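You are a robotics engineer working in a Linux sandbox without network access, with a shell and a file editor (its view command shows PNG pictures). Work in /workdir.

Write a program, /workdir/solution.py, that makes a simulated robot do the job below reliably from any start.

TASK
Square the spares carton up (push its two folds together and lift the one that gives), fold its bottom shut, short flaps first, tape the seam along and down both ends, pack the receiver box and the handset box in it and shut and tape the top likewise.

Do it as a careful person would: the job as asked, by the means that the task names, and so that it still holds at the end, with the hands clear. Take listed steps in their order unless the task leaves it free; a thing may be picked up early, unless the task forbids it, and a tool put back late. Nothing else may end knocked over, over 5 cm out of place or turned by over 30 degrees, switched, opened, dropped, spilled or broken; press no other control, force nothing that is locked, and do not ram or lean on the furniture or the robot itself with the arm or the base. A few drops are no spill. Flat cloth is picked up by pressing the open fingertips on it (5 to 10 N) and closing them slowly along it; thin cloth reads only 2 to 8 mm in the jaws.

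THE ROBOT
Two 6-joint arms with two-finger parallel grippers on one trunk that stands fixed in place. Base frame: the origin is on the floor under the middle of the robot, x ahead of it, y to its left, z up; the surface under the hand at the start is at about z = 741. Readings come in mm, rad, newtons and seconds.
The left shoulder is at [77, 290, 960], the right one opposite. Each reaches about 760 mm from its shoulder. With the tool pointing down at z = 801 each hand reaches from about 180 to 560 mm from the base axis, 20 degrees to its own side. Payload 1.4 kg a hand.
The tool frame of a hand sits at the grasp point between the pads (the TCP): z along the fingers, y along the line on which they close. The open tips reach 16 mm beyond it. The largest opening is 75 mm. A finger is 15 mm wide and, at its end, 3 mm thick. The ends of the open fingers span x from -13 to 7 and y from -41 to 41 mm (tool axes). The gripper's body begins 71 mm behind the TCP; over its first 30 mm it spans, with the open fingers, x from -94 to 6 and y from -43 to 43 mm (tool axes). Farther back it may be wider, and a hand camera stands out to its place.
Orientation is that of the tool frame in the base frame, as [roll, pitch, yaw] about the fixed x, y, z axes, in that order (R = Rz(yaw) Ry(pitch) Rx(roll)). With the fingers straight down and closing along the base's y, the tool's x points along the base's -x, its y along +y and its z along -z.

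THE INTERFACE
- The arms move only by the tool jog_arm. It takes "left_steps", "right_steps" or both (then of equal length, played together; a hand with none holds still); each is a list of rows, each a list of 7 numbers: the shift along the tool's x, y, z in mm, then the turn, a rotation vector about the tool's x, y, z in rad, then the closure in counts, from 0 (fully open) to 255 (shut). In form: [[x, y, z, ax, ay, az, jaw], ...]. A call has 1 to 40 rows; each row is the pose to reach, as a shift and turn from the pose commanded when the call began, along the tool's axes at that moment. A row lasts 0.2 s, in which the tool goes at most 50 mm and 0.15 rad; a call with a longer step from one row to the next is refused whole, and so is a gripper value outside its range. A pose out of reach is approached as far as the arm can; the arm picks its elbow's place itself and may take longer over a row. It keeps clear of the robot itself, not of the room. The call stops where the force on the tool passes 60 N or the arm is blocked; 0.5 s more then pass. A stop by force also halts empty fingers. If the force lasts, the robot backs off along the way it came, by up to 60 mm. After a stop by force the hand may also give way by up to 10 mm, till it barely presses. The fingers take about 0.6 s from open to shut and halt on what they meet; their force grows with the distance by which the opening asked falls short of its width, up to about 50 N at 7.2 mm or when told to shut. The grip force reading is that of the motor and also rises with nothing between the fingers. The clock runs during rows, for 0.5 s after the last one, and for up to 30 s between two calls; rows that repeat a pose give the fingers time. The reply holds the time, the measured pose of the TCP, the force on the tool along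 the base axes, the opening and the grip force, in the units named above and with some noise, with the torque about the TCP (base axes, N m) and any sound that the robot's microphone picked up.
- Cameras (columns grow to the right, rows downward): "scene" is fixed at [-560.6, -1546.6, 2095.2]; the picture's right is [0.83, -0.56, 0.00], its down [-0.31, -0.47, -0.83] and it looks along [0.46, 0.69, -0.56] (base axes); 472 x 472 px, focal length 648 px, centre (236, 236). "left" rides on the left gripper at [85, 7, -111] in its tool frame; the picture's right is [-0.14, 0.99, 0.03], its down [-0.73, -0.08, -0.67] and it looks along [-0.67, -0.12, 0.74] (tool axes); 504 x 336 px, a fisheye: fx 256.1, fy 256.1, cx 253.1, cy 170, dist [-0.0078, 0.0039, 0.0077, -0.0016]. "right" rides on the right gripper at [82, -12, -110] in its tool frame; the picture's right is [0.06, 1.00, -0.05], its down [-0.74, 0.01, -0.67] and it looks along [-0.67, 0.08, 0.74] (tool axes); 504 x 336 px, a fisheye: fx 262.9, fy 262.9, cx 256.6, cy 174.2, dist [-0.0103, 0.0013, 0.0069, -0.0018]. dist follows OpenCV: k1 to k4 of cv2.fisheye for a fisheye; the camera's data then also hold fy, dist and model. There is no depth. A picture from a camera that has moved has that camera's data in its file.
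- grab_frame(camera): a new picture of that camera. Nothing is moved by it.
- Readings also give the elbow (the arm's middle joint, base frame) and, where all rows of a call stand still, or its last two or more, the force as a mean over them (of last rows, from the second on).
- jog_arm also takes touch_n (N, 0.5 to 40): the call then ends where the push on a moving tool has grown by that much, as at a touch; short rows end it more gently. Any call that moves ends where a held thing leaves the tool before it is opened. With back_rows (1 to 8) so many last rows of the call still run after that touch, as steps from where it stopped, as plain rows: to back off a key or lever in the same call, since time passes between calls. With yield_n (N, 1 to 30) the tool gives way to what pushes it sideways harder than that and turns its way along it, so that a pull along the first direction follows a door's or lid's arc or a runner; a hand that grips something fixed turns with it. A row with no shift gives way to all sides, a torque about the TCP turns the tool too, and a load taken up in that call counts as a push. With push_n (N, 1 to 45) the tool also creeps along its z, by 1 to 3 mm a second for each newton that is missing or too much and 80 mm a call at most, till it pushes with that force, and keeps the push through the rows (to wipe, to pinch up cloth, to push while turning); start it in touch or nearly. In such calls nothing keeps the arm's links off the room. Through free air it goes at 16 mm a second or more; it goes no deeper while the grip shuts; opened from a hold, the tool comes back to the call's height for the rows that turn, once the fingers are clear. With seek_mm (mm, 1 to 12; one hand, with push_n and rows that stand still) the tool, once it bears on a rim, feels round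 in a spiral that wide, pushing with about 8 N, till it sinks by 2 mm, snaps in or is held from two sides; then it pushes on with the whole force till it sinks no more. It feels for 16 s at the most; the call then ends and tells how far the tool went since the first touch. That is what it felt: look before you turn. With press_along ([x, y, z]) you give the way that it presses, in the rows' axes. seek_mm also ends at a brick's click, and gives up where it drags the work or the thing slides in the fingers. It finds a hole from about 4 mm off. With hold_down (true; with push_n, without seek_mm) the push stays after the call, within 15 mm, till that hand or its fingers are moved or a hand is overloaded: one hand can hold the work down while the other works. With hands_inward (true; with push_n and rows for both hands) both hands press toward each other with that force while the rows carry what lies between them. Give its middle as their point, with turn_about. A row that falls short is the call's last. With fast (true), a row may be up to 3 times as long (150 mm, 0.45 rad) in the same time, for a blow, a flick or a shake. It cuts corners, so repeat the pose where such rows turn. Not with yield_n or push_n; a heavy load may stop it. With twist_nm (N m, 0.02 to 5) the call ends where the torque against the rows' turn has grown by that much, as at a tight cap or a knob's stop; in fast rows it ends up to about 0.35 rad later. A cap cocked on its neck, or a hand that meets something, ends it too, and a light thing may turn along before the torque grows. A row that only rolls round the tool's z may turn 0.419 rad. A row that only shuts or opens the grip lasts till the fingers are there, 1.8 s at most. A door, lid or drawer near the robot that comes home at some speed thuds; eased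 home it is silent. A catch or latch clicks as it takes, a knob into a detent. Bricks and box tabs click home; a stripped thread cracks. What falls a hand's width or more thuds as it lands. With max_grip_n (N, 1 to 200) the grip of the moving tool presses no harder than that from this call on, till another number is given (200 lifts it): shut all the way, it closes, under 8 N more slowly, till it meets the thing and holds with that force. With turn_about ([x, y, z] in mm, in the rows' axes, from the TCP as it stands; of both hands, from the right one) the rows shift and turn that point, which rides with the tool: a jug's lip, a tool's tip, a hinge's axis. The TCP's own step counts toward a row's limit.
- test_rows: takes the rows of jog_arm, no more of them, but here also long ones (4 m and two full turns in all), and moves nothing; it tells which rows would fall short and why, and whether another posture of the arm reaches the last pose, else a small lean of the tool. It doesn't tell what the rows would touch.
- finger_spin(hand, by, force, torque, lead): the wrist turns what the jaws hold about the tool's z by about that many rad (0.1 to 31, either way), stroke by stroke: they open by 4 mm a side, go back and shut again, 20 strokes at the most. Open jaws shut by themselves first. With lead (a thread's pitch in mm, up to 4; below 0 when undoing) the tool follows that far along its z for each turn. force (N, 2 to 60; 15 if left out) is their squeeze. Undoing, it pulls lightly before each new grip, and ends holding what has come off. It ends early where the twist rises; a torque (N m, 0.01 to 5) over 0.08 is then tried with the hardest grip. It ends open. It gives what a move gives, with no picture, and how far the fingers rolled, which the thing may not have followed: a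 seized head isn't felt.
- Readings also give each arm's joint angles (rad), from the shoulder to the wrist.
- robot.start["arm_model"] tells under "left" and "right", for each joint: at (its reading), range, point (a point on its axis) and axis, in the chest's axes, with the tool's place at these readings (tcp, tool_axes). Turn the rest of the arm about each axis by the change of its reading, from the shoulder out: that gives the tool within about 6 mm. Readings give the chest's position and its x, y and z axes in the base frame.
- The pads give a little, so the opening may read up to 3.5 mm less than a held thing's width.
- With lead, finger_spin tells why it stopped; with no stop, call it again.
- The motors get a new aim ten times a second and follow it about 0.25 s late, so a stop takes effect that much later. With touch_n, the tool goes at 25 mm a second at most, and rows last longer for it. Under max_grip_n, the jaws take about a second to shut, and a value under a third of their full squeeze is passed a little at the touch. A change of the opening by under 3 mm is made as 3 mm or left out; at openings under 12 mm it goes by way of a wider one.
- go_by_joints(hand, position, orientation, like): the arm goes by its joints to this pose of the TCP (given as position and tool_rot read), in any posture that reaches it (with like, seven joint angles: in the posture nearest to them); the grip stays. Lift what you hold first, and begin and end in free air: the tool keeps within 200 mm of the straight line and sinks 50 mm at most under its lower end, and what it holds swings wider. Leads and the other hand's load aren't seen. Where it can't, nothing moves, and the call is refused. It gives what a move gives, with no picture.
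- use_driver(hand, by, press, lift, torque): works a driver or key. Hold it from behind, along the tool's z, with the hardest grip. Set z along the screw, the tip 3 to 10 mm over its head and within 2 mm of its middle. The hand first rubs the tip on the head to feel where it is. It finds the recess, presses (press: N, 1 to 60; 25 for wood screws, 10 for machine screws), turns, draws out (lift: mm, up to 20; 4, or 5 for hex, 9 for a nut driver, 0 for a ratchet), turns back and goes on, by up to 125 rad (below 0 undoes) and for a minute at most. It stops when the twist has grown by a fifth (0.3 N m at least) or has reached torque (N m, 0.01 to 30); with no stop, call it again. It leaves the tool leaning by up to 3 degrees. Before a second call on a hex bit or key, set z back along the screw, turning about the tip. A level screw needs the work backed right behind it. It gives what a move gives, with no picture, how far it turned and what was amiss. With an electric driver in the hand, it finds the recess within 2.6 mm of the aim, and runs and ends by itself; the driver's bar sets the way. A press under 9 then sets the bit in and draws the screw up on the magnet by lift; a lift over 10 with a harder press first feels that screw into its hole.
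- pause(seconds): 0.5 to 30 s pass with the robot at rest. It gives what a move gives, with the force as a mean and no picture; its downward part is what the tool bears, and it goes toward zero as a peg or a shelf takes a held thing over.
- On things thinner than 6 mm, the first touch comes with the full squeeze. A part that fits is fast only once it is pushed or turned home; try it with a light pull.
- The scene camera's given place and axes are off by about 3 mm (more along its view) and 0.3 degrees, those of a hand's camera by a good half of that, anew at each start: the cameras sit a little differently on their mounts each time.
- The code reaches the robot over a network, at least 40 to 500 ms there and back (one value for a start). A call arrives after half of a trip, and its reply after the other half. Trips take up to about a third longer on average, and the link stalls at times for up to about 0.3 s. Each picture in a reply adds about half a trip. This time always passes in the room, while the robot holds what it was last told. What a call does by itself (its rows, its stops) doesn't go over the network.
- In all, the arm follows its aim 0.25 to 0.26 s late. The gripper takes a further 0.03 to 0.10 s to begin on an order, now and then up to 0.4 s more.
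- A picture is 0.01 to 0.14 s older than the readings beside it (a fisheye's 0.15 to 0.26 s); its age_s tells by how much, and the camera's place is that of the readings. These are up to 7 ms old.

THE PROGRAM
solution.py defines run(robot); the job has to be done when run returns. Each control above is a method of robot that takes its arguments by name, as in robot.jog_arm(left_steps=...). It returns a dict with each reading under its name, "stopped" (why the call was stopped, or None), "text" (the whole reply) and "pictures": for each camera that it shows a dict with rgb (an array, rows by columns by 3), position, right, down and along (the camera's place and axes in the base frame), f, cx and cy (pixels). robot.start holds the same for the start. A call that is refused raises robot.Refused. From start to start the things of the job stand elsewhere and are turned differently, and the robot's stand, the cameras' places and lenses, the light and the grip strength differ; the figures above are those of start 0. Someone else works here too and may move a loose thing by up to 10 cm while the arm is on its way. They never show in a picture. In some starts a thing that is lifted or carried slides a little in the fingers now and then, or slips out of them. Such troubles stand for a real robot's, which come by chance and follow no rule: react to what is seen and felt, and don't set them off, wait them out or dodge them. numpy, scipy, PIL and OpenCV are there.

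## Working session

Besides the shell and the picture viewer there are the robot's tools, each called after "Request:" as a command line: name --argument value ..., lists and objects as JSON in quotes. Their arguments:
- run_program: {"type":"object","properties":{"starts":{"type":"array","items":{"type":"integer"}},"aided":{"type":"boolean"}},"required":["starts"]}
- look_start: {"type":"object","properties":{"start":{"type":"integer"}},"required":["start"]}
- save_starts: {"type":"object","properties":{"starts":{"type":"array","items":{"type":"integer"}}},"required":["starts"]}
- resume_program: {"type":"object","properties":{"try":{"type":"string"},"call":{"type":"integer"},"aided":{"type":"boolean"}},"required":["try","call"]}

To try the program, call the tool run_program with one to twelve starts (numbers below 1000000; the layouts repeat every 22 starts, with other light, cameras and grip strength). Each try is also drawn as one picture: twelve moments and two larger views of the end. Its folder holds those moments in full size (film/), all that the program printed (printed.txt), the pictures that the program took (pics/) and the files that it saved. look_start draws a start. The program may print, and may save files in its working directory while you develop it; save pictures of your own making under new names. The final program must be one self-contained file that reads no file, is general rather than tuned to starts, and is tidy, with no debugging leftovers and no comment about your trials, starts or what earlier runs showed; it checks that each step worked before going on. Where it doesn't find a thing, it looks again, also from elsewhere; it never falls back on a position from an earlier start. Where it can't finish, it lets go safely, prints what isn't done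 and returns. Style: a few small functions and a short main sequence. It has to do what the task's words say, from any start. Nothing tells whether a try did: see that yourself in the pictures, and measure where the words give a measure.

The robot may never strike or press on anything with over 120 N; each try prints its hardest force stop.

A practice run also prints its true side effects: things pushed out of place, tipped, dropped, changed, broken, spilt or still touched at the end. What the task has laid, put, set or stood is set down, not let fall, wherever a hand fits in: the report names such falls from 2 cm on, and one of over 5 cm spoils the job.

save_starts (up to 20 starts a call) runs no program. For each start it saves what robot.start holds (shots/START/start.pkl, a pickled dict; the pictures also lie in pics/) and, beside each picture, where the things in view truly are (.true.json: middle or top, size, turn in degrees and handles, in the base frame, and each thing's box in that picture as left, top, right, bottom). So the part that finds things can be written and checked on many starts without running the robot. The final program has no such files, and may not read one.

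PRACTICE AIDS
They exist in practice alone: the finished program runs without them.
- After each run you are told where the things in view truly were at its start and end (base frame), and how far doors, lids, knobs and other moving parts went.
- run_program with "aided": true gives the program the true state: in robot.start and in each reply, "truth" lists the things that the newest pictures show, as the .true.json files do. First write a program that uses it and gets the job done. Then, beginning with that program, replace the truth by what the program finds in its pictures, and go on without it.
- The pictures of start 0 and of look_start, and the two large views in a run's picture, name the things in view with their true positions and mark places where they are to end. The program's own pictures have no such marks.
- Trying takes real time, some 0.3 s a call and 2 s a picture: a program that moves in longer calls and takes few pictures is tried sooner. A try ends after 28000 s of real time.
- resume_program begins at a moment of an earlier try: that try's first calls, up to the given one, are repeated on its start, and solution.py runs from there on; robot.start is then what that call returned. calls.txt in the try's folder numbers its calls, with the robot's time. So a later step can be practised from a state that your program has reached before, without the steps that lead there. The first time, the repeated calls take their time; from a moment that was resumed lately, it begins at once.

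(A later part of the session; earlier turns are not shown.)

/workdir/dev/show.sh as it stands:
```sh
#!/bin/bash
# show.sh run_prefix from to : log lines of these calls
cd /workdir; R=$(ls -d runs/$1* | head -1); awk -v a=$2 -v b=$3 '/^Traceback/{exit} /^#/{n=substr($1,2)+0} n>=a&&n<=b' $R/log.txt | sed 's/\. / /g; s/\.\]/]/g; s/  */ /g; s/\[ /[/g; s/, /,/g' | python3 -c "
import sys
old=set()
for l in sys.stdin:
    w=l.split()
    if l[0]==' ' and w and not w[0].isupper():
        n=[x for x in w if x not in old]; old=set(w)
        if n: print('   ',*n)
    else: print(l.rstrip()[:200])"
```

```bash
cd /workdir && cat dev/job.py
```

```text
WATCH = (10, 10, -35, 75, -55, -95), (25, 0, -30, 75, -65, -80)
FLAT_SPOT, FOLDING_SPOT, TAPING_SPOT = (445, -50, -90), (510, -150, -45), (465, -85, -36)
TUMBLING_SPOT, PACKING_SPOT = (460, -20, -90), (458, 5, -90)
HAND_ON_GUN = pointing(180, -12)
BOTTOM_UP, UPRIGHT = 173, 104
TRIES = 8


def in_turn(steps):
    """The hands' paths through these steps, each of which gives an aim for each hand."""
    steps = list(steps)
    return {hand: [step[hand] for step in steps] for hand in steps[0]}


def work_spot(rig):
    """Where the carton stands between both hands, clear of the table's front edge."""
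    edge = BENCH[(rig.top > 0) & (BENCH[..., 1] == 0)][0, 0]
    return np.clip(edge + 90, 460, 505), -10, -90


def tube(angle):
    """The carton lying on a long wall, with its end walls raised to this angle."""
    lean = 140 * np.array([np.cos(np.radians(angle)), 0, np.sin(np.radians(angle))])
    return [np.vstack([cuboid(206, 241, 6)[0] + share * lean - lean * X / 2 for share in (0, 1)])]


def on_flap(hinge, inward, angle, radius, gap):
    """A point over the outer face of a flap that is folded in by `angle`, and that face's normal."""
    M = turn(np.cross(Z, inward), angle)
    return hinge + M @ (radius * Z - (4 + gap) * inward), -M @ inward


def standing(top, short, near, far):
    """The carton on end, with walls up to `top` and the short and the two long flaps folded in by these angles."""
    plates = cuboid(200, 140, 6) if top == UPRIGHT else []
    for inward, angle in ((X, short), (-X, short), (Y, near), (-Y, far)):
        hinge, across = (top - 5) * Z - inward * [99, 70, 0], np.cross(Z, inward) * [102, 71, 0]
        wall = [hinge - 4 * inward, hinge * (X + Y) - 4 * inward]
        for ends in (wall, [on_flap(hinge, inward, angle, radius, 0)[0] for radius in (0, 70)]):
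            plates.append(np.vstack([ends + across, ends - across]))
    return plates


def see_carton(rig, *shape):
    """Locate the carton from above. Gives the sizes of `shape`."""
    for joints in WATCH:
        sizes = rig.carton.locate(look(rig, [joints]), (130, 130, 50), *shape)
        if sizes is not None:
            return sizes
    raise Trouble("the carton does not look as it should")


def see_flaps(rig, top, near=0, far=0, spread=10):
    return see_carton(rig, lambda *angles: standing(top, *angles), (25, near, far), (65, spread, spread))


def against(hand, place, poses):
    """Aims that keep the open fingers at this corner or side of the carton through these poses, if within reach."""
    size = np.vstack([solid for solid in hand.rig.carton.solids if solid[:, 2].min() < 1]).max(0)
    corner, tall = place[:2].all(), size[2] > 60
    if corner:
        room, pitches = 6, (35, 20, 10) if tall else (0, 10, -10, 20, -20, 30, -30)
    else:
        room, pitches = (1, (35, 20, 10, 0, -10, -20)) if tall else (6, (20, 10, 0))
    for pitch, roll in itertools.product(pitches, (0, 180)):
        way, depth = [], (28 if corner else -7) - 0.6 * tall * (35 - pitch)
        for x, y, yaw in poses:
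            inward = heading(yaw + bearing(-place))
            point = [x, y, hand.rig.table + max(2, size[2] - 40)] + turn(Z, yaw) @ (size * place)
            way.append(tip_at(point + depth * inward, pointing(bearing(inward), pitch, roll), 75, 2 * inward))
        if all(hand.room(aim) > room and hand.sign * unit(aim.push)[1] < -0.45 for aim in way):
            before, after = (aim.shifted(-22 * unit(aim.push), push=0 * Z) for aim in (way[0], way[-1]))
            return [before.shifted(80 * Z), before, *way, after, after.shifted(80 * Z)]


def shove(rig, spot):
    """Slide the carton toward the spot between both hands, or else ahead of the one that reaches it."""
    carton = rig.carton
    start = carton.spot
    by = np.r_[spot[:2] - start[:2], wrap(spot[2] - start[2])]
    plans = [(rig.hands, [*by[:2], np.clip(by[2], -most, most)]) for most in (120, 80, 45, 30, 15)]
    plans.append(([rig.right if by[1] > 0 else rig.left], by * (X + Y) / 2))
    for (hands, step), place, end in itertools.product(plans, (X + Y, X - Y, Y, X), (1, -1)):
        ways = {hand: against(hand, end * hand.sign * place, np.linspace(start, start + step, 6)) for hand in hands}
        if all(ways.values()):
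            rig.swing({hand: ways[hand][0] for hand in hands})
            rig.move(ways, 70)
            return carton.put_at(start + step)
    raise Trouble("the carton is out of reach")


def slide(rig, spot, *tolerances):
    for _ in range(8):
        see_carton(rig)
        if rig.carton.is_at(spot, *tolerances):
            return
        shove(rig, spot)
    raise Trouble("the carton does not slide")


def push_folds(rig, start):
    """Push the folds together, lift the one that gives, and work the creases past square so that they stay."""
    left, right, carton = rig.left, rig.right, rig.carton
    u, origin = heading(carton.yaw), carton.at(-70 * heading(start)[0])

    def stop(along, push=0 * Z, up=0):
        return tip_at(origin + (along - 15) * u + up * Z, pointing(carton.yaw, 50, -90), 0, push)

    def fold(angle, out, up, push=0 * Z, finger=1):
        """The right hand astride the second fold: one finger behind it, the other (-1) over the top."""
        corner = origin + 87 * u + turn(np.cross(u, Z), angle) @ (140 * u)
        return tip_at(corner + out * u + up * Z, pointing(carton.yaw + 180, 22, 90), 70, push, (0, -35 * finger, 16))

    def squeeze(angle, up, force):
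        return {left: stop(-102, 0.9 * force * u - (2 + 0.7 * force) * Z), right: fold(angle, -3, up, -force * u)}

    def gives(height):
        up = height
        for out in (30, 15, -8):
            rig.move({right: fold(start, out, up)}, 40)
            up += 0.7 * (fold(start, out, height).tip - right.now().tip)[2]
        way = [squeeze(*step) for step in ((start, up, 0), (start, up, 7), (8, 4, 18), (16, 0, 18), (30, -6, 12),
                                           (50, -10, 7)) if step[0] >= start]
        for done, step in enumerate(way):
            rig.move(step, 40)
            if right.off() > 25:
                rig.move({right: [step[right].but(push=0 * Z) for step in way[done::-1]]}, 60)
                rig.move({**way[0], right: fold(start, 40, up + 6)})
                return False
        return True

    rig.swing({left: stop(-102, up=60), right: fold(start, 50, 60)})
    rig.move({left: stop(-102, -2 * Z), right: fold(start, 50, -2, -2 * Z)})
    if not start:
        origin[2] = right.now().tip[2]
    check(start > 50 or any(map(gives, [-4] if start else [7, 5, 9])), "the fold does not give")
    rig.move(in_turn(squeeze(max(angle, start), -10, 3.5) for angle in (70, 90, 108)), 40)
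    rig.move({right: fold(108, -65, 4, -2 * u - 10 * Z, -1)}, 40)
    rig.move({left: stop(-210, up=15), right: fold(125, -65, 4, -8 * Z, -1)}, 60)
    rig.move({right: fold(136, -65, 4, -8 * Z, -1)}, 40, rest=10)
    rig.move({right: [fold(angle, -65, 4, finger=-1) for angle in (120, 105, 90)]}, 50)
    rig.move({left: stop(-220, up=150), right: right.aim.shifted(40 * u + 60 * Z)})


def square_up(rig):
    def angle():
        seen, = see_carton(rig, tube, [55], [53])
        return seen * (seen > 5)

    if angle() < 25:
        slide(rig, FLAT_SPOT)
    push_folds(rig, angle())
    check(abs(angle() - 90) < 12, "the carton is not square")


def roll_over(rig, spot, depth, height, pivot, lift):
    """Pinch the end walls at `pivot` (ahead of the middle, above the table) and roll the carton over its far edge."""
    carton = rig.carton
    start, yaw = carton.at(0, depth / 2), carton.yaw
    carton.put_at(spot)
    end = carton.at(0, -height / 2)

    def tips(share, force=0, gap=0, up=0):
        slid = min(1, share / 0.8)
        way = yaw + slid * wrap(carton.yaw - yaw)
        edge, M = start + slid * (end - start) + up * Z, turn(Z, way) @ turn(X, -90 * share)
        # The right tip presses higher than the left, against the creases' pull toward flat.
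        return {hand: tip_at(edge + M @ ([0, pivot[0] - depth / 2, pivot[1]] - hand.sign * np.array([104 + gap, 0, 6])),
                             pointing(way + 90 - 80 * hand.sign, 78, -hand.sign * (55 + 90 * share)),
                             0, force * hand.sign * heading(way)) for hand in rig.hands}

    rig.swing(tips(0, gap=80, up=130))
    rig.move(tips(0, gap=30))
    rig.move(tips(0), 50)
    rig.move(in_turn(tips(share, 6, up=4 * lift * share * (1 - share)) for share in np.linspace(0, 1, 10)), 60)
    rig.move(in_turn([tips(1), tips(1, gap=30)]), 50)
    rig.move(tips(1, gap=80, up=80))


def tumble(rig, spot, depth, height, pivot, lift):
    """Give the carton, which is so deep and so high, a quarter turn away from the robot that ends at the spot."""
    def turned():
        return see_carton(rig, lambda share: cuboid(206, depth + share * (height - depth),
                                                    height + share * (depth - height)), [0.5], [0.5])[0] > 0.5

    if not turned():
        roll_over(rig, spot, depth, height, pivot, lift)
        check(turned(), "the carton has not rolled over")


def fold_short_flaps(rig, top):
    """Fold both short flaps in, then work each one well past level, so that it stays down."""
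    carton = rig.carton

    def press(hand, angle, pitch, force=0, radius=50, gap=0):
        inward = hand.sign * heading(carton.yaw)
        point, normal = on_flap(carton.at(z=top - 6) - 100 * inward, inward, angle, radius, gap)
        return tip_at(point, pointing(bearing(inward) + 2, pitch), 56, -force * normal)

    def both(*args, **kwargs):
        return {hand: press(hand, *args, **kwargs) for hand in rig.hands}

    def overfold(hand, other):
        rig.move({other: press(other, 100, 60, 5, 38)}, 60)
        rig.move({hand: [press(hand, 90, 10, 4), press(hand, 115, 0, 4), press(hand, 140, 0, 4)]}, 60)
        gave = hand.off() < 28
        rig.move({hand: hand.aim}, rest=48 * gave)
        rig.move({hand: [press(hand, 115, 0), press(hand, 95, 10), press(hand, 90, 38)]}, 60)
        rig.move({other: press(other, 90, 60, 0, 38)}, 60)
        return gave

    rig.swing(both(0, 74, radius=130, gap=65))
    rig.move(both(0, 74, radius=44, gap=55))
    rig.move(in_turn(both(angle, pitch, force, 54) for angle, pitch, force in (
        (-25, 74, 0), (0, 74, 0), (8, 74, 3), (15, 74, 5), (30, 63, 7), (65, 38, 6), (90, 38, 5))), 50)
    check(all(hand.off() < 55 for hand in rig.hands), "the short flaps are blocked")
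    to_do = list(itertools.permutations(rig.hands))
    for _ in range(3):
        to_do = [hands for hands in to_do if not overfold(*hands)]
    rig.move({hand: hand.aim.shifted(40 * Z) for hand in rig.hands})
    rig.move(both(0, 60, radius=130, gap=20))
    check(not to_do, "the short flaps stick")


def fold_long_flap(rig, top, side):
    """Pinch the near (0) or far (1) flap at its left end and roll it in. Leaves the carton at the taping spot."""
    left, carton = rig.left, rig.carton

    def pinch(angle, width=0, back=0, force=0):
        inward = heading(carton.yaw + 90 - 180 * side)
        M = turn(np.cross(Z, inward), angle)
        return Aim(carton.at(-91 - back, z=top - 4) - 72 * inward + M @ (54 * Z), M @ pointing(carton.yaw, 70),
                   width, -force * Z, 0 * Z)

    def gives(angle):
        rig.move({left: pinch(angle, force=10)}, 80)
        return left.off() < 26

    rig.swing({left: pinch(0, 36, 70).shifted(60 * Z)})
    rig.move({left: [pinch(0, 36, 55), pinch(0, 36)]})
    grasp(rig, left, 200)
    check(1.5 < left.width() < 7, "the long flap is not in the fingers")
    carton.put_at(FOLDING_SPOT)
    rig.move({left: pinch(0)})
    folded = all(map(gives, (0, 26, 52, 78)))
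    rig.move({left: left.aim}, rest=39 * folded)
    angle = 45 * folded
    rig.move({left: pinch(angle)})
    carton.put_at(TAPING_SPOT if folded else work_spot(rig))
    rig.move({left: [pinch(angle), pinch(angle, 24)]}, rest=2)
    rig.move({left: [pinch(angle, 24, 55), pinch(angle, 24, 55).shifted(90 * Z)]})
    check(folded, "the long flap sticks")


def spread_long_flaps(rig, top):
    """Bend the long flaps outward a little, so that the short ones pass between them."""
    carton = rig.carton

    def tips(along, aside, up, force=0):
        return {hand: tip_at(carton.at(-along * hand.sign, aside * hand.sign, top + up),
                             pointing(carton.yaw + 90 - 70 * hand.sign, 40), 0, force * hand.sign * heading(carton.yaw + 90))
                for hand in rig.hands}

    way = [tips(50, 50, 130), tips(25, 50, 52), tips(0, 66, 52)]
    rig.swing(way[0])
    rig.move(in_turn([*way[1:], tips(0, 75, 52, 3.5)]), 60, rest=5)
    rig.move(in_turn(way[::-1]), 60)


def fold_three_flaps(rig, top):
    if see_flaps(rig, top)[0] < -5:
        spread_long_flaps(rig, top)
        see_flaps(rig, top)
    fold_short_flaps(rig, top)
    check(see_flaps(rig, top)[0] > 20, "the short flaps do not stay down")
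    fold_long_flap(rig, top, 0)


def fold_last_flap(rig, top):
    see_flaps(rig, top, 45)
    fold_long_flap(rig, top, 1)


def lay_tape(rig, top, seat):
    """Hold the long flaps down and roll one strip up the right end, along the seam and down the left end."""
    left, right, carton = rig.left, rig.right, rig.carton
    u, roller_from_grip = heading(carton.yaw), ROLLER - GUN_GRIP + 0.6 * seat

    def roller(along, up, lean, push=0 * Z):
        """The gun with its roller here and its nose down, leaning back by `lean` against the way it goes."""
        R = turn(Z, carton.yaw) @ turn(Y, 90 + lean) @ turn(X, 90) @ HAND_ON_GUN
        return tip_at(carton.at(along, -4 * (along < -100), top + up), R, 0, push, roller_from_grip @ HAND_ON_GUN)

    def astride(up, width, push=0 * Z):
        return tip_at(carton.at(-60, z=top + up), pointing(carton.yaw, 30), width, push)

    def beside(up, push=0 * Z):
        return tip_at(carton.at(-8, 52, top + up), turn(u, -38) @ pointing(carton.yaw, 28), 0, push)

    def stroke(sound, *aims):
        rig.move({right: aims}, 45); tr(rig)
        check(sound in rig.heard and right.off() < 32, "the tape does not run as it should")
        rig.heard = ""

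    rig.heard = ""
    rig.swing({left: astride(85, 72), right: roller(150, 40, 8)})
    rig.move({left: [astride(36, 66), astride(20, 44, -10 * Z), astride(0, 36, -18 * Z)]}, 40)
    check(left.now().tip[2] < left.aim.tip[2] + 15, "the long flaps do not shut")
    slip = seat_of_gun(rig) - seat
    check(np.linalg.norm(slip) < 3.2, "the tape gun has slipped in the fingers")
    roller_from_grip += 1.5 * slip * Z
    rig.move({right: [roller(135, -46, 8), roller(115, -46, 8)]}, 60)
    rig.move({left: astride(0, 36, 4 * u - 18 * Z), right: roller(115, -46, 8, -5 * u)}, 40)
    stroke("rip", roller(115, -6, 8, -5 * u))
    rig.move({left: astride(0, 36, -18 * Z), right: roller(120, -6, 8)}, 40)
    rig.move({right: [roller(120, 28, 8), roller(88, 28, 8), roller(88, 12, 8), roller(88, 12, 8, -6 * Z)]}, 40); tr(rig)
    stroke("rip", roller(20, 12, 8, -6 * Z))
    rig.move({left: [astride(0, 36), astride(20, 36), beside(20), beside(0), beside(0, -20 * Z)]}, 60)
    stroke("rip", roller(-40, 12, -25, -6 * Z), roller(-92, 12, -55, -5 * Z))
    rig.move({right: [roller(-92, 18, -55), roller(-130, 18, -55), roller(-130, -10, -55), roller(-115, -10, -55)]}, 40)
    rig.move({left: beside(0, -4 * u - 20 * Z), right: roller(-115, -10, -55, 5 * u)}, 40)
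    stroke("rip", roller(-115, -42, -55, 5 * u))
    stroke("snap", roller(-115, -42, -35, 5 * u))
    rig.move({left: beside(0, -20 * Z), right: roller(-120, -42, -35)}, 40)
    rig.move({left: [beside(0), beside(80)], right: [roller(-145, -42, -35)] * 2}, 60)
    rig.swing({left: posture(left, WATCH[0])})
    rig.move({right: [roller(-145, 60, -35), roller(150, 60, 8)]})


def seat_of_gun(rig):
    """How far, in its own axes, the hub inside the held gun's brown roll is from where the grip should put it."""
    aim, hub = rig.right.now(), HUB - GUN_GRIP
    seat, clarity = fit([View(rig.right)], lambda view: -rig.colours.card(view),
                        lambda *off: [aim.p + (hub + off) @ HAND_ON_GUN @ aim.R.T], (0, 0, 0), (25, 6, 15))
    check(clarity > 0.6 and (abs(seat) < (20, 5, 13)).all(), "the tape gun sits badly in the fingers")
    return seat


def warmth(rig, grid):
    return mosaic(list(map(View, rig.hands)), lambda view: rig.colours.of(view)[2], grid)


def is_taped(rig, top):
    """Whether the seam looks warmer than the card beside it, all along."""
    grid = np.array([[rig.carton.at(along, aside, top) for along in range(-84, 85, 12)] for aside in (0, -50, 50)])
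    seam, near, far = warmth(rig, grid)
    return (seam - (near + far) / 2).min() > 0.12


def tape(rig, top):
    gun, right = rig.gun, rig.right
    move_gun(rig, GUN_SPOT)
    see_flaps(rig, top, 62, 62, 28)
    slide(rig, TAPING_SPOT)
    take(rig, right, gun, lambda: Aim(gun.at(*GUN_GRIP), turn(Z, gun.yaw) @ HAND_ON_GUN, 75, at=0 * Z))
    seat = seat_of_gun(rig)
    rig.move({right: [right.aim.shifted(70 * Z), right.aim.shifted([-60, 60, 190])]})
    see_carton(rig)
    check(rig.carton.is_at(TAPING_SPOT, 40, 12), "the carton has moved")
    lay_tape(rig, top, seat)
    attempt(rig, put_back, right)
    check(see_flaps(rig, top, 62, 62, 28)[2] > 70 and is_taped(rig, top), "the tape does not hold")


def spread_short_flaps(rig):
    """Bend the short flaps outward, so that a hand fits into the carton."""
    carton = rig.carton

    def tips(along, up, force=0):
        return {hand: tip_at(carton.at(-along * hand.sign, 0, UPRIGHT + up), pointing(carton.yaw + 90 - 90 * hand.sign, 40),
                             50, -force * (Z + hand.sign * heading(carton.yaw))) for hand in rig.hands}

    see_flaps(rig, UPRIGHT)
    rig.swing(tips(70, 110))
    rig.move(in_turn([tips(70, 45), tips(110, 38, 2), tips(140, 15, 3)]), 60, rest=5)
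    rig.move(in_turn([tips(110, 50), tips(110, 110)]))
    check(see_flaps(rig, UPRIGHT)[0] < -15, "the short flaps do not stay spread")


def lay_in(rig, box, side):
    """Lay the box along the near (-1) or the far (1) wall, with the hand leaning away from that wall."""
    left, carton = rig.left, rig.carton

    def grip():
        return Aim(box.at(z=30), pointing(wrap(box.yaw, 180), 10), 75, at=0 * Z)

    def inside(up, aside, width=0):
        R = turn(heading(carton.yaw), 15 * side * aside) @ pointing(carton.yaw, 10)
        return Aim(carton.at(10, 44 * side * aside, up), R, width, at=0 * Z)

    if left.room(grip()) < 8:
        park(rig, box, BESIDE_WORK)
    take(rig, left, box, grip)
    rig.move({left: left.aim.shifted(210 * Z)})
    see_carton(rig)
    way = (240, 0), (100, 0), (88, 1), (39, 1)
    rig.swing({left: inside(*way[0])})
    for done, step in enumerate(way[1:]):
        rig.move({left: inside(*step)}, 60)
        if left.off() > 19:
            rig.move({left: [inside(*step) for step in way[done::-1]]}, 60)
            raise Trouble(f"the {box.name} does not go in")
    left.weight, width = 0, left.width() + 8
    rig.move({left: inside(39, 1, width)}, rest=3)
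    rig.move({left: [inside(*step, width) for step in way[-2::-1]]}, 60)


def boxes_inside(rig):
    """How many boxes the open carton holds, by the share of its floor that is not brown."""
    see_carton(rig)
    grid = np.array([[rig.carton.at(along, aside, 40) for along in range(-88, 89, 4)] for aside in range(-44, 57, 4)])
    return round(3 * (warmth(rig, grid) < 0.75).mean())


def pack(rig, box):
    before = rig.boxes.index(box)
    if boxes_inside(rig) <= before:
        lay_in(rig, box, 2 * before - 1)
        check(boxes_inside(rig) > before, f"the {box.name} is not in the carton")
    rig.things.remove(box)


def attempt(rig, step, *details):
    """Do a step. After trouble, let go, look round and try it again."""
    for tried in range(TRIES):
        try:
            if tried:
                let_go(rig)
                look_round(rig)
            return step(rig, *details)
        except Trouble as trouble:
            print(f"Trouble: {trouble}.")
    raise Trouble("a step keeps failing")


def make_room(rig):
    attempt(rig, find_things)
    for box in sorted(rig.boxes, key=lambda box: np.linalg.norm(box.p - rig.left.shoulder[0])):
        attempt(rig, park, box, PARKING)
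    attempt(rig, slide, FLAT_SPOT)
    attempt(rig, move_gun, GUN_SPOT)


def erect(rig):
    attempt(rig, square_up)
    attempt(rig, tumble, work_spot(rig), 241, 146, (-44, 80), 4)


def seal(rig, top):
    for step in (fold_three_flaps, fold_last_flap, tape):
        attempt(rig, step, top)


def fill(rig):
    attempt(rig, slide, TUMBLING_SPOT)
    attempt(rig, tumble, PACKING_SPOT, 146, 174, (-52, 140), 11)
    attempt(rig, tumble, PACKING_SPOT, 174, 146, (-8, 88), 10)
    attempt(rig, slide, PACKING_SPOT, 40, 15)
    attempt(rig, spread_short_flaps)
    for box in rig.boxes:
        attempt(rig, pack, box)


def tidy_up(rig):
    attempt(rig, move_gun, rig.gun.home)


JOB = {"making room": make_room,
       "squaring the carton up": erect,
       "shutting and taping the bottom": lambda rig: seal(rig, BOTTOM_UP),
       "packing the boxes": fill,
       "shutting and taping the top": lambda rig: seal(rig, UPRIGHT),
       "putting the tape gun back": tidy_up}


def run(robot):
    rig, to_do = Rig(robot), list(JOB)
    try:
        while to_do:
            JOB[to_do[0]](rig)
            to_do.pop(0)
        print("The carton is packed and taped.")
    except (Trouble, robot.Refused) as trouble:
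        print(f"Giving up: {trouble}. Not done: {', '.join(to_do)}.")
        with contextlib.suppress(Trouble, robot.Refused):
            let_go(rig)
```

```bash
cd /workdir && diff dev/bak2/handle.py dev/handle.py; dev/show.sh 107_start138 85 165 | cut -c1-220
```

```text
4c4,5
< PARKING, BESIDE_WORK, BETWEEN_HANDS, ROLLING_SPOT = (420, 350), (440, 230), (420, -20), (535, -520, 60)
---
> PARKING, BESIDE_WORK, BETWEEN_HANDS = (420, 350), (440, 230), (420, -20)
> GUN_SPOT, ROLLING_SPOT = (475, -540, 48), (535, -520, 60)
15c16
<                 return abs(tilt) + abs(lean) / 4, aim
---
>                 return abs(tilt) + abs(lean) / 4 + abs(along), aim
18d18
<     ends, leans, alongs = (0, 180), range(-50, 51, 10), [0]
20,24c20,25
<         ends, leans = [0], (10, 20, 30, 40)
<     elif most_tilt == DRAG_TILT:
<         ends, alongs = [0], (-42, 42)
<     options = [(*at(*spots[0], *way), *at(*(spots[1] + end * Z), *way))
<                for end, *way in itertools.product(ends, (0, 180), leans, alongs)]
---
>         # The more the hand leans over the tape roll, the farther back it has to grip.
>         ways = [(0, lean, min(0, lean - 10)) for lean in range(-20, 41, 10)]
>     else:
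>         ends, alongs = ([0], (-42, 42)) if most_tilt == DRAG_TILT else ((0, 180), [0])
>         ways = itertools.product(ends, range(-50, 51, 10), alongs)
>     options = [(*at(*spots[0], half, *way), *at(*(spots[1] + end * Z), half, *way)) for end, *way in ways for half in (0, 180)]
40a42,66
> def in_sight(hand, thing, within):
>     """Whether the hand's camera finds the thing. A box is sized anew, since its shaded sides show badly from afar."""
>     *size, height = np.ptp(thing.solids[0], axis=0)
>     shape = (lambda *size: cuboid(*size, height), np.add(size, 4), (10, 10)) if thing in hand.rig.boxes else ()
>     return thing.locate([View(hand)], within, *shape) is not None
> 
> 
> def straddle(rig, hand, thing, grip):
>     """Look at the thing from close by, and lower the open fingers round it to the aim that `grip` then gives.
> 
>     If a finger lands on the thing, look again and aim a little aside.
>     """
>     for aside in (0, 7, -7):
>         rig.swing({hand: looking_at(hand, grip())}, rest=SETTLING)
>         check(in_sight(hand, thing, (30, 30, 15)), f"the {thing.name} is not where it was")
>         aim = grip()
>         aim = aim.shifted(aside * aim.R[:, 1] * np.sign(aim.R[:, 1] @ (hand.shoulder[0] - aim.p)))
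>         rig.swing({hand: aim.back(90).shifted(25 * Z)})
>         rig.move({hand: [aim.back(45), aim]}, rest=2)
>         if hand.off() < 15:
>             return aim
>         rig.move({hand: [aim.back(45), aim.back(90).shifted(25 * Z)]})
>     raise Trouble(f"the fingers do not get round the {thing.name}")
> 
> 
46,52c72
<     """Look at the thing from close by, and grasp it by the aim that `grip` then gives."""
<     rig.swing({hand: looking_at(hand, grip())}, rest=SETTLING)
<     check(thing.locate([View(hand)]) is not None, f"the {thing.name} is not where it was")
<     aim = grip()
<     rig.swing({hand: aim.back(90).shifted(25 * Z)})
<     rig.move({hand: [aim.back(45), aim]}, rest=2)
<     check(hand.off() < 15, f"the fingers do not get round the {thing.name}")
---
>     aim = straddle(rig, hand, thing, grip)
89,93c109
<     check(thing.locate([View(hand)], (50, 50, 30)) is not None, f"the {thing.name} is not where it was put")
< 
< 
< def nearer(hand, spot, mm):
<     return spot + mm * unit((hand.shoulder[0] - spot) * (X + Y))
---
>     check(in_sight(hand, thing, (50, 50, 30)), f"the {thing.name} is not where it was put")
96,99c112,115
< def within_reach(hand, thing, place):
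<     """The place, or one so much nearer to the shoulder that the hand can lift the thing from it."""
<     spots = (nearer(hand, place, mm) for mm in (0, *range(60, 300, 30)))
<     return next((spot for spot in spots if all(grips(hand, thing, (spot, spot), 12))), place)
---
> def within_reach(hand, gun, place):
>     """The place, or one so much nearer to the gun's spot that the hand can lift the gun from it."""
>     spots = (place + mm * heading(bearing(np.subtract(GUN_SPOT, place))) for mm in (0, *range(60, 360, 30)))
>     return next((spot for spot in spots if all(grips(hand, gun, (spot, spot), 8))), place)
151c167
<             carry(rig, hand, box, nearer(hand, box.spot, 80), drag=True)
---
>             carry(rig, hand, box, box.spot + 80 * unit((hand.shoulder[0] - box.p) * (X + Y)), drag=True)
#85 release 180 L [565 350 866] e [-1 0 -4] w75
 SEEN receiver box [661.1 349.3] -0.5 err [14.1 -1.7] -2.5 clarity 0.93
 SIZES [116.7 56.1]
#87 see_carton 186 L [444 217 1277] e [-1 0 1] w0 R [445 -165 1276] e [2 0 0] w0
    rec[647,351,752]y2t0 han[481,345,749]y3t0
 SEEN carton [476 -324.7] -94.7 err [-13 1.8] -2.4 clarity 0.96
#90 shove 192 L [374 -150 816] e [-1 -1 1] w74 R [578 -499 816] e [3 -2 6] w75
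    blu[639,-666,762]y77t0
#91 shove 201 L [329 116 749] e [0 0 0] w74 R [561 -216 749] e [-2 0 -4] w75
#92 shove 202 L [329 116 816] e [1 1 0] w74 R [561 -216 816] e [-1 0 -3] w75
#93 see_carton 209 L [444 217 1277] e [0 0 0] w0 R [445 -165 1276] e [-1 0 0] w0
 SEEN carton [441.2 -54.2] -89.8 err [-21.3 139.3] -5.3 clarity 0.98
#96 carry 213 L [312 395 1052] e [0 0 0] w0
#97 take 221 R [512 -751 869] e [-2 0 0] w55
    blu[639,-666,762]y77t0
 SEEN tape gun [605.1 -669.2] 73.3 err [-33.9 -3.2] -3.7 clarity 0.91
#99 take 223 R [540 -712 849] e [1 0 -1] w55
#100 take 225 R [604 -732 764] e [7 -1 20] w55 f [3 -3 -4]
    blu[656,-671,762]y80t0
#101 take 227 R [540 -712 849] e [-2 1 -6] w55
    blu[655,-671,762]y80t0
#102 take 230 R [507 -744 869] e [-1 0 -5] w55
 SEEN tape gun [622.5 -674.6] 76.4 err [-32.5 -3.6] -3.6 clarity 0.90
#104 take 232 R [549 -718 833] e [0 1 0] w55
#105 take 234 R [621 -736 758] e [4 1 9] w55 f [5 -4 -3]
    blu[664,-673,762]y80t0
#106 take 236 R [621 -736 758] e [8 -6 23] w0
    blu[675,-676,762]y81t1
PRINT Trouble: the tape gun is not in the fingers.
WHERE move_gun:carry(rig,right,gun,within_reach(right,gun,gun.spot),d carry:take(rig,hand,thing,lambda: aims()[0]) take:check(-10 < hand.width() - thing.across < 22,f"the {thing.n
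#108 let_go 237 L [313 395 1052] e [0 1 0] w20
    blu[675,-676,762]y81t0
#109 let_go 238 L [303 392 1081] e [0 -1 1] w20
#110 let_go 240 R [630 -742 781] e [4 -1 8] w20
    blu[680,-676,762]y84t0
#111 let_go 243 R [605 -736 1004] e [1 0 11] w20
#112 look_round 250 L [369 185 999] e [2 2 0] w0 R [370 -133 998] e [-2 0 -1] w0
    spa[441,10,735]y-88t0
#115 look_round 254 L [380 444 1001] e [2 3 0] w0 R [382 -392 999] e [-3 0 -1] w0
#118 look_round 258 L [223 520 989] e [0 2 0] w0 R [224 -468 987] e [-4 0 0] w0
#121 look_round 262 L [283 283 1018] e [1 1 -2] w0 R [284 -231 1016] e [-2 1 0] w0
#124 look_round 266 L [408 111 992] e [-1 -1 0] w0 R [409 -59 990] e [-2 1 -1] w0 f [-1 -1 -2]
#127 look_round 273 L [493 510 965] e [-1 -1 -2] w0 R [494 -458 963] e [0 0 -2] w0
    blu[680,-676,762]y84t0
#130 look_round 276 L [379 358 1027] e [-2 -2 -3] w0 R [380 -307 1025] e [0 0 2] w0
#133 look_round 280 L [346 456 1228] e [-3 0 2] w0 R [347 -404 1227] e [-2 1 4] w0 f [2 -1 -1]
#136 look_round 284 L [563 235 1043] e [0 -2 4] w0 R [564 -183 1041] e [0 2 0] w0
#139 look_round 289 L [482 143 1184] e [0 0 -2] w0 R [484 -92 1182] e [-2 1 -5] w0
#142 look_round 292 L [302 241 1138] e [0 -1 1] w0 R [304 -189 1136] e [-3 -3 -2] w0
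#145 look_round 296 L [299 288 1064] e [-1 0 -1] w0 R [300 -236 1062] e [-2 0 -2] w0
#148 look_round 302 L [287 136 1112] e [-1 1 1] w0 R [289 -85 1110] e [0 -1 1] w0
    spa[441,10,735]y-88t0
#151 look_round 307 L [464 113 1128] e [0 1 -1] w0 R [465 -61 1126] e [0 0 1] w0
#154 look_round 313 L [478 114 1123] e [0 0 -2] w0 R [479 -63 1122] e [2 1 1] w0
    spa[441,10,735]y-88t0
#157 look_round 317 L [304 393 988] e [-2 0 1] w0 R [305 -341 987] e [-3 0 0] w0
 SEEN tape gun [647.8 -683 ] 83.4 err [-32.2 -7 ] -0.6 clarity 0.79
 ROLL 0 [647.8 -683 83.4]
 SEEN handset box [500.5 350.9] -0.4 err [19.5 5.9] -3.4 clarity 0.99
 SIZES [144.1 56 30.5]
 SEEN receiver box [666.3 349 ] -0.6 err [19.3 -2 ] -2.6 clarity 0.96
 SIZES [117.8 57.1 35.8]
#160 carry 328 L [312 395 1052] e [0 2 1] w0
PRINT Trouble: the tape gun is out of reach.
WHERE move_gun:carry(rig,right,gun,within_reach(right,gun,gun.spot),d carry:take(rig,hand,thing,lambda: aims()[0]) take:aim = straddle(rig,hand,thing,grip) straddle:rig.swing({hand: looking_at(hand,gr
#162 let_go 330 L [312 397 1054] e [0 1 2] w20
#163 let_go 331 L [302 394 1082] e [-1 0 1] w20
#164 let_go 332 R [302 -341 987] e [-3 0 0] w20
#165 let_go 333 R [300 -341 1017] e [-2 -1 2] w20
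```

```bash
cd /workdir && cat dev/motion.py
```

```text
class Trouble(Exception):
    """A step did not work."""


def check(holds, trouble):
    if not holds:
        raise Trouble(trouble)


class Aim:
    """Where a hand is to be, how wide its jaws are, and with what force it pushes at a point of the tool."""

    def __init__(self, p, R, width, push=(0, 0, 0), at=(0, 0, 16)):
        self.p, self.R, self.width = np.array(p, float), R, width
        self.push, self.at = np.array(push, float), np.array(at, float)

    def but(self, **changes):
        return Aim(**{**vars(self), **changes})

    def shifted(self, by, **changes):
        return self.but(p=self.p + by, **changes)

    def back(self, mm, **changes):
        return self.shifted(-mm * self.R[:, 2], **changes)

    def toward(self, other, share):
        R = self.R @ spin(share * rotvec(self.R.T @ other.R))
        tip = self.p + self.R @ other.at
        return tip_at(tip + share * (other.tip - tip), R, self.width + share * (other.width - self.width),
                      self.push + share * (other.push - self.push), other.at)

    @property
    def tip(self):
        return self.p + self.R @ self.at


def tip_at(point, R, width=0, push=(0, 0, 0), at=(0, 0, 16)):
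    return Aim(point - R @ at, R, width, push, at)


def give(shoulder, joints, point, force):
    """How far (deg) the soft joints must be led ahead for the arm to exert this force at this point."""
    frames = links(shoulder, joints)
    axes = np.array([R @ axis for (_, R), axis in zip(frames, JOINT_AXES)])
    moments = np.cross(point - np.array([p for p, _ in frames]), force)
    return np.degrees((axes * moments).sum(1) / JOINT_STIFFNESS)


class Hand:
    """One arm. Aims are true poses: the errors of the joints' readings are allowed for here."""

    def __init__(self, rig, side):
        self.rig, self.side, self.sign = rig, side, 1 if side == "left" else -1
        self.shoulder = SHOULDER[side]
        self.zero, self.mount, self.trend = np.zeros(6), np.zeros(6), np.zeros(6)
        self.weight, self.weight_at, self.taken_at = 0.0, np.zeros(3), None
        self.commanded = self.reading()
        self.aim = Aim(*self.commanded, self.width())

    def reading(self):
        state = self.rig.state
        R = Rotation.from_euler("xyz", state[self.side + "_tool_rot"]).as_matrix()
        return np.array(state[self.side + "_position"]), R

    def width(self):
        return self.rig.state[self.side + "_grip_width"]

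    def joints(self, aim):
        return inverse(self.shoulder, aim.p, aim.R)[0]

    def room(self, aim):
        """The least room that the joints have to their limits (deg), or the hand to the trunk (mm), at this aim."""
        joints, beyond = inverse(self.shoulder, aim.p, aim.R)
        clear = (aim.p + HAND_BULGES @ aim.R.T - TRUNK_EDGE).max(1).min()
        return min(((joints - self.zero - JOINT_LIMITS.T) * [[1], [-1]]).min() - beyond, clear)

    def load(self, joints, aim):
        return (give(self.shoulder, joints, aim.tip, aim.push)
                + give(self.shoulder, joints, aim.p + aim.R @ self.weight_at, self.weight * Z))

    def slack(self, joints, aim):
        """By how much (deg) bending and play keep the joints behind their motors."""
        sag = JOINT_SAG * give(self.shoulder, joints, aim.p + aim.R @ HAND_MIDDLE, Z)
        return sag + JOINT_BENDING * self.load(joints, aim) + JOINT_PLAY * self.trend

    def true_joints(self, p, R):
        """The joint angles that go with a reading of the tool's pose."""
        joints = inverse(SHOULDER[self.side], p, R)[0] + self.zero
        return joints - self.slack(joints, self.aim.but(p=p, R=R))

    def joints_now(self):
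        return self.true_joints(*self.reading())

    def now(self):
        p, R = forward(self.shoulder, self.joints_now())
        return self.aim.but(p=p, R=R)

    def off(self):
        return np.linalg.norm(self.now().tip - self.aim.tip)

    def eased(self, aim, room=4):
        """The aim, leant about its tip by as little as gives the joints this much room."""
        for _ in range(30):
            if self.room(aim) >= room:
                break
            leans = [turn(unit(np.subtract(axis, 1)), 2) @ aim.R for axis in np.ndindex(3, 3, 3) if axis != (1, 1, 1)]
            aim = max((aim.but(p=aim.tip - R @ aim.at, R=R) for R in leans), key=self.room)
        return aim

    def command(self, aim):
        if self.room(aim) < 0:
            raise Trouble(f"the {self.side} hand cannot reach {aim.tip.round()} {self.joints(aim).round()}")
        joints = self.joints(aim)
        load = self.load(joints, aim)
        joints = joints - self.zero + self.slack(joints, aim) + load + self.trend * (JOINT_LAG + 0.05 * abs(load))
        return forward(SHOULDER[self.side], np.clip(joints, JOINT_LIMITS[:, 0] + 1, JOINT_LIMITS[:, 1] - 1))

    def rows(self, aims):
        """The rows of one call that lead the hand through these aims."""
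        (p0, R0), rows = self.commanded, []
        for aim in aims:
            self.trend = (self.trend + (5 * (self.joints(aim) - self.joints(self.aim))).clip(-1, 1)).clip(-1, 1)
            (p, R), (to_p, to_R), self.aim = self.commanded, self.command(aim), aim
            step = np.array([to_p - p, rotvec(R.T @ to_R)])
            step /= max(1, *np.linalg.norm(step, axis=1) / ROW_LIMITS)
            p, R = self.commanded = p + step[0], R @ spin(step[1])
            jaw = int(np.clip(round(255 * (1 - aim.width / 75)), 0, 255))
            rows.append([*(R0.T @ (p - p0)).tolist(), *rotvec(R0.T @ R).tolist(), jaw])
        return rows

    def anchor(self):
        """Command the pose that the hand has, so that the rows have a known origin."""
        self.aim = self.now().but(push=0 * Z)
        p, R = self.commanded = self.reading()
        self.rig.state = self.rig.robot.go_by_joints(
            hand=self.side, position=p.tolist(), orientation=Rotation.from_matrix(R).as_euler("xyz").tolist())


class Rig:
    """Both arms, and what is known of the bench."""

    def __init__(self, robot):
        self.robot, self.state, self.heard, self.things = robot, robot.start, "", []
        self.hands = self.left, self.right = Hand(self, "left"), Hand(self, "right")

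    def play(self, tracks, **options):
        """Send one row for each aim of the tracks, which are of equal length."""
        for first in range(0, len(next(iter(tracks.values()))), 40):
            rows = {hand.side + "_steps": hand.rows(aims[first:first + 40]) for hand, aims in tracks.items()}
            self.state = self.robot.jog_arm(**rows, **options)
            self.heard += self.state["text"].partition("heard:")[2].partition("\n")[0]
            if self.state["stopped"] or "short" in self.state["text"]:
                for hand in self.hands:
                    hand.anchor()
                raise Trouble("a move was stopped")

    def move(self, paths, speed=100, rest=0):
        """Lead each hand through its aims (lists of equal length) in straight lines, at `speed` mm/s."""
        paths = {hand: [hand.aim, *map(hand.eased, np.ravel(way))] for hand, way in paths.items()}
        tracks = {hand: [] for hand in paths}
        for leg in range(1, len(next(iter(paths.values())))):
            count = 1
            for hand, way in paths.items():
                (p0, R0), (p1, R1) = hand.command(way[leg - 1]), hand.command(way[leg])
                length = max(np.linalg.norm(p1 - p0), 280 * np.linalg.norm(rotvec(R0.T @ R1)))
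                count = max(count, int(np.ceil(length / min(0.2 * speed, 32))))
            for hand, way in paths.items():
                tracks[hand] += [hand.eased(way[leg - 1].toward(way[leg], (i + 1) / count), 0) for i in range(count)]
        self.play({hand: track + track[-1:] * rest for hand, track in tracks.items()})

    def swing(self, aims, speed=160, rest=0):
        """Go to these aims through free air by turning each joint evenly."""
        paths = {hand: [] for hand in aims}
        for hand, aim in aims.items():
            start, end = hand.joints(hand.aim), hand.joints(hand.eased(aim))
            for share in (0.25, 0.5, 0.75):
                p, R = forward(hand.shoulder, start + share * (end - start))
                paths[hand].append(hand.aim.toward(aim, share).but(p=p, R=R))
            paths[hand].append(aim)
        self.move(paths, speed, rest)
```

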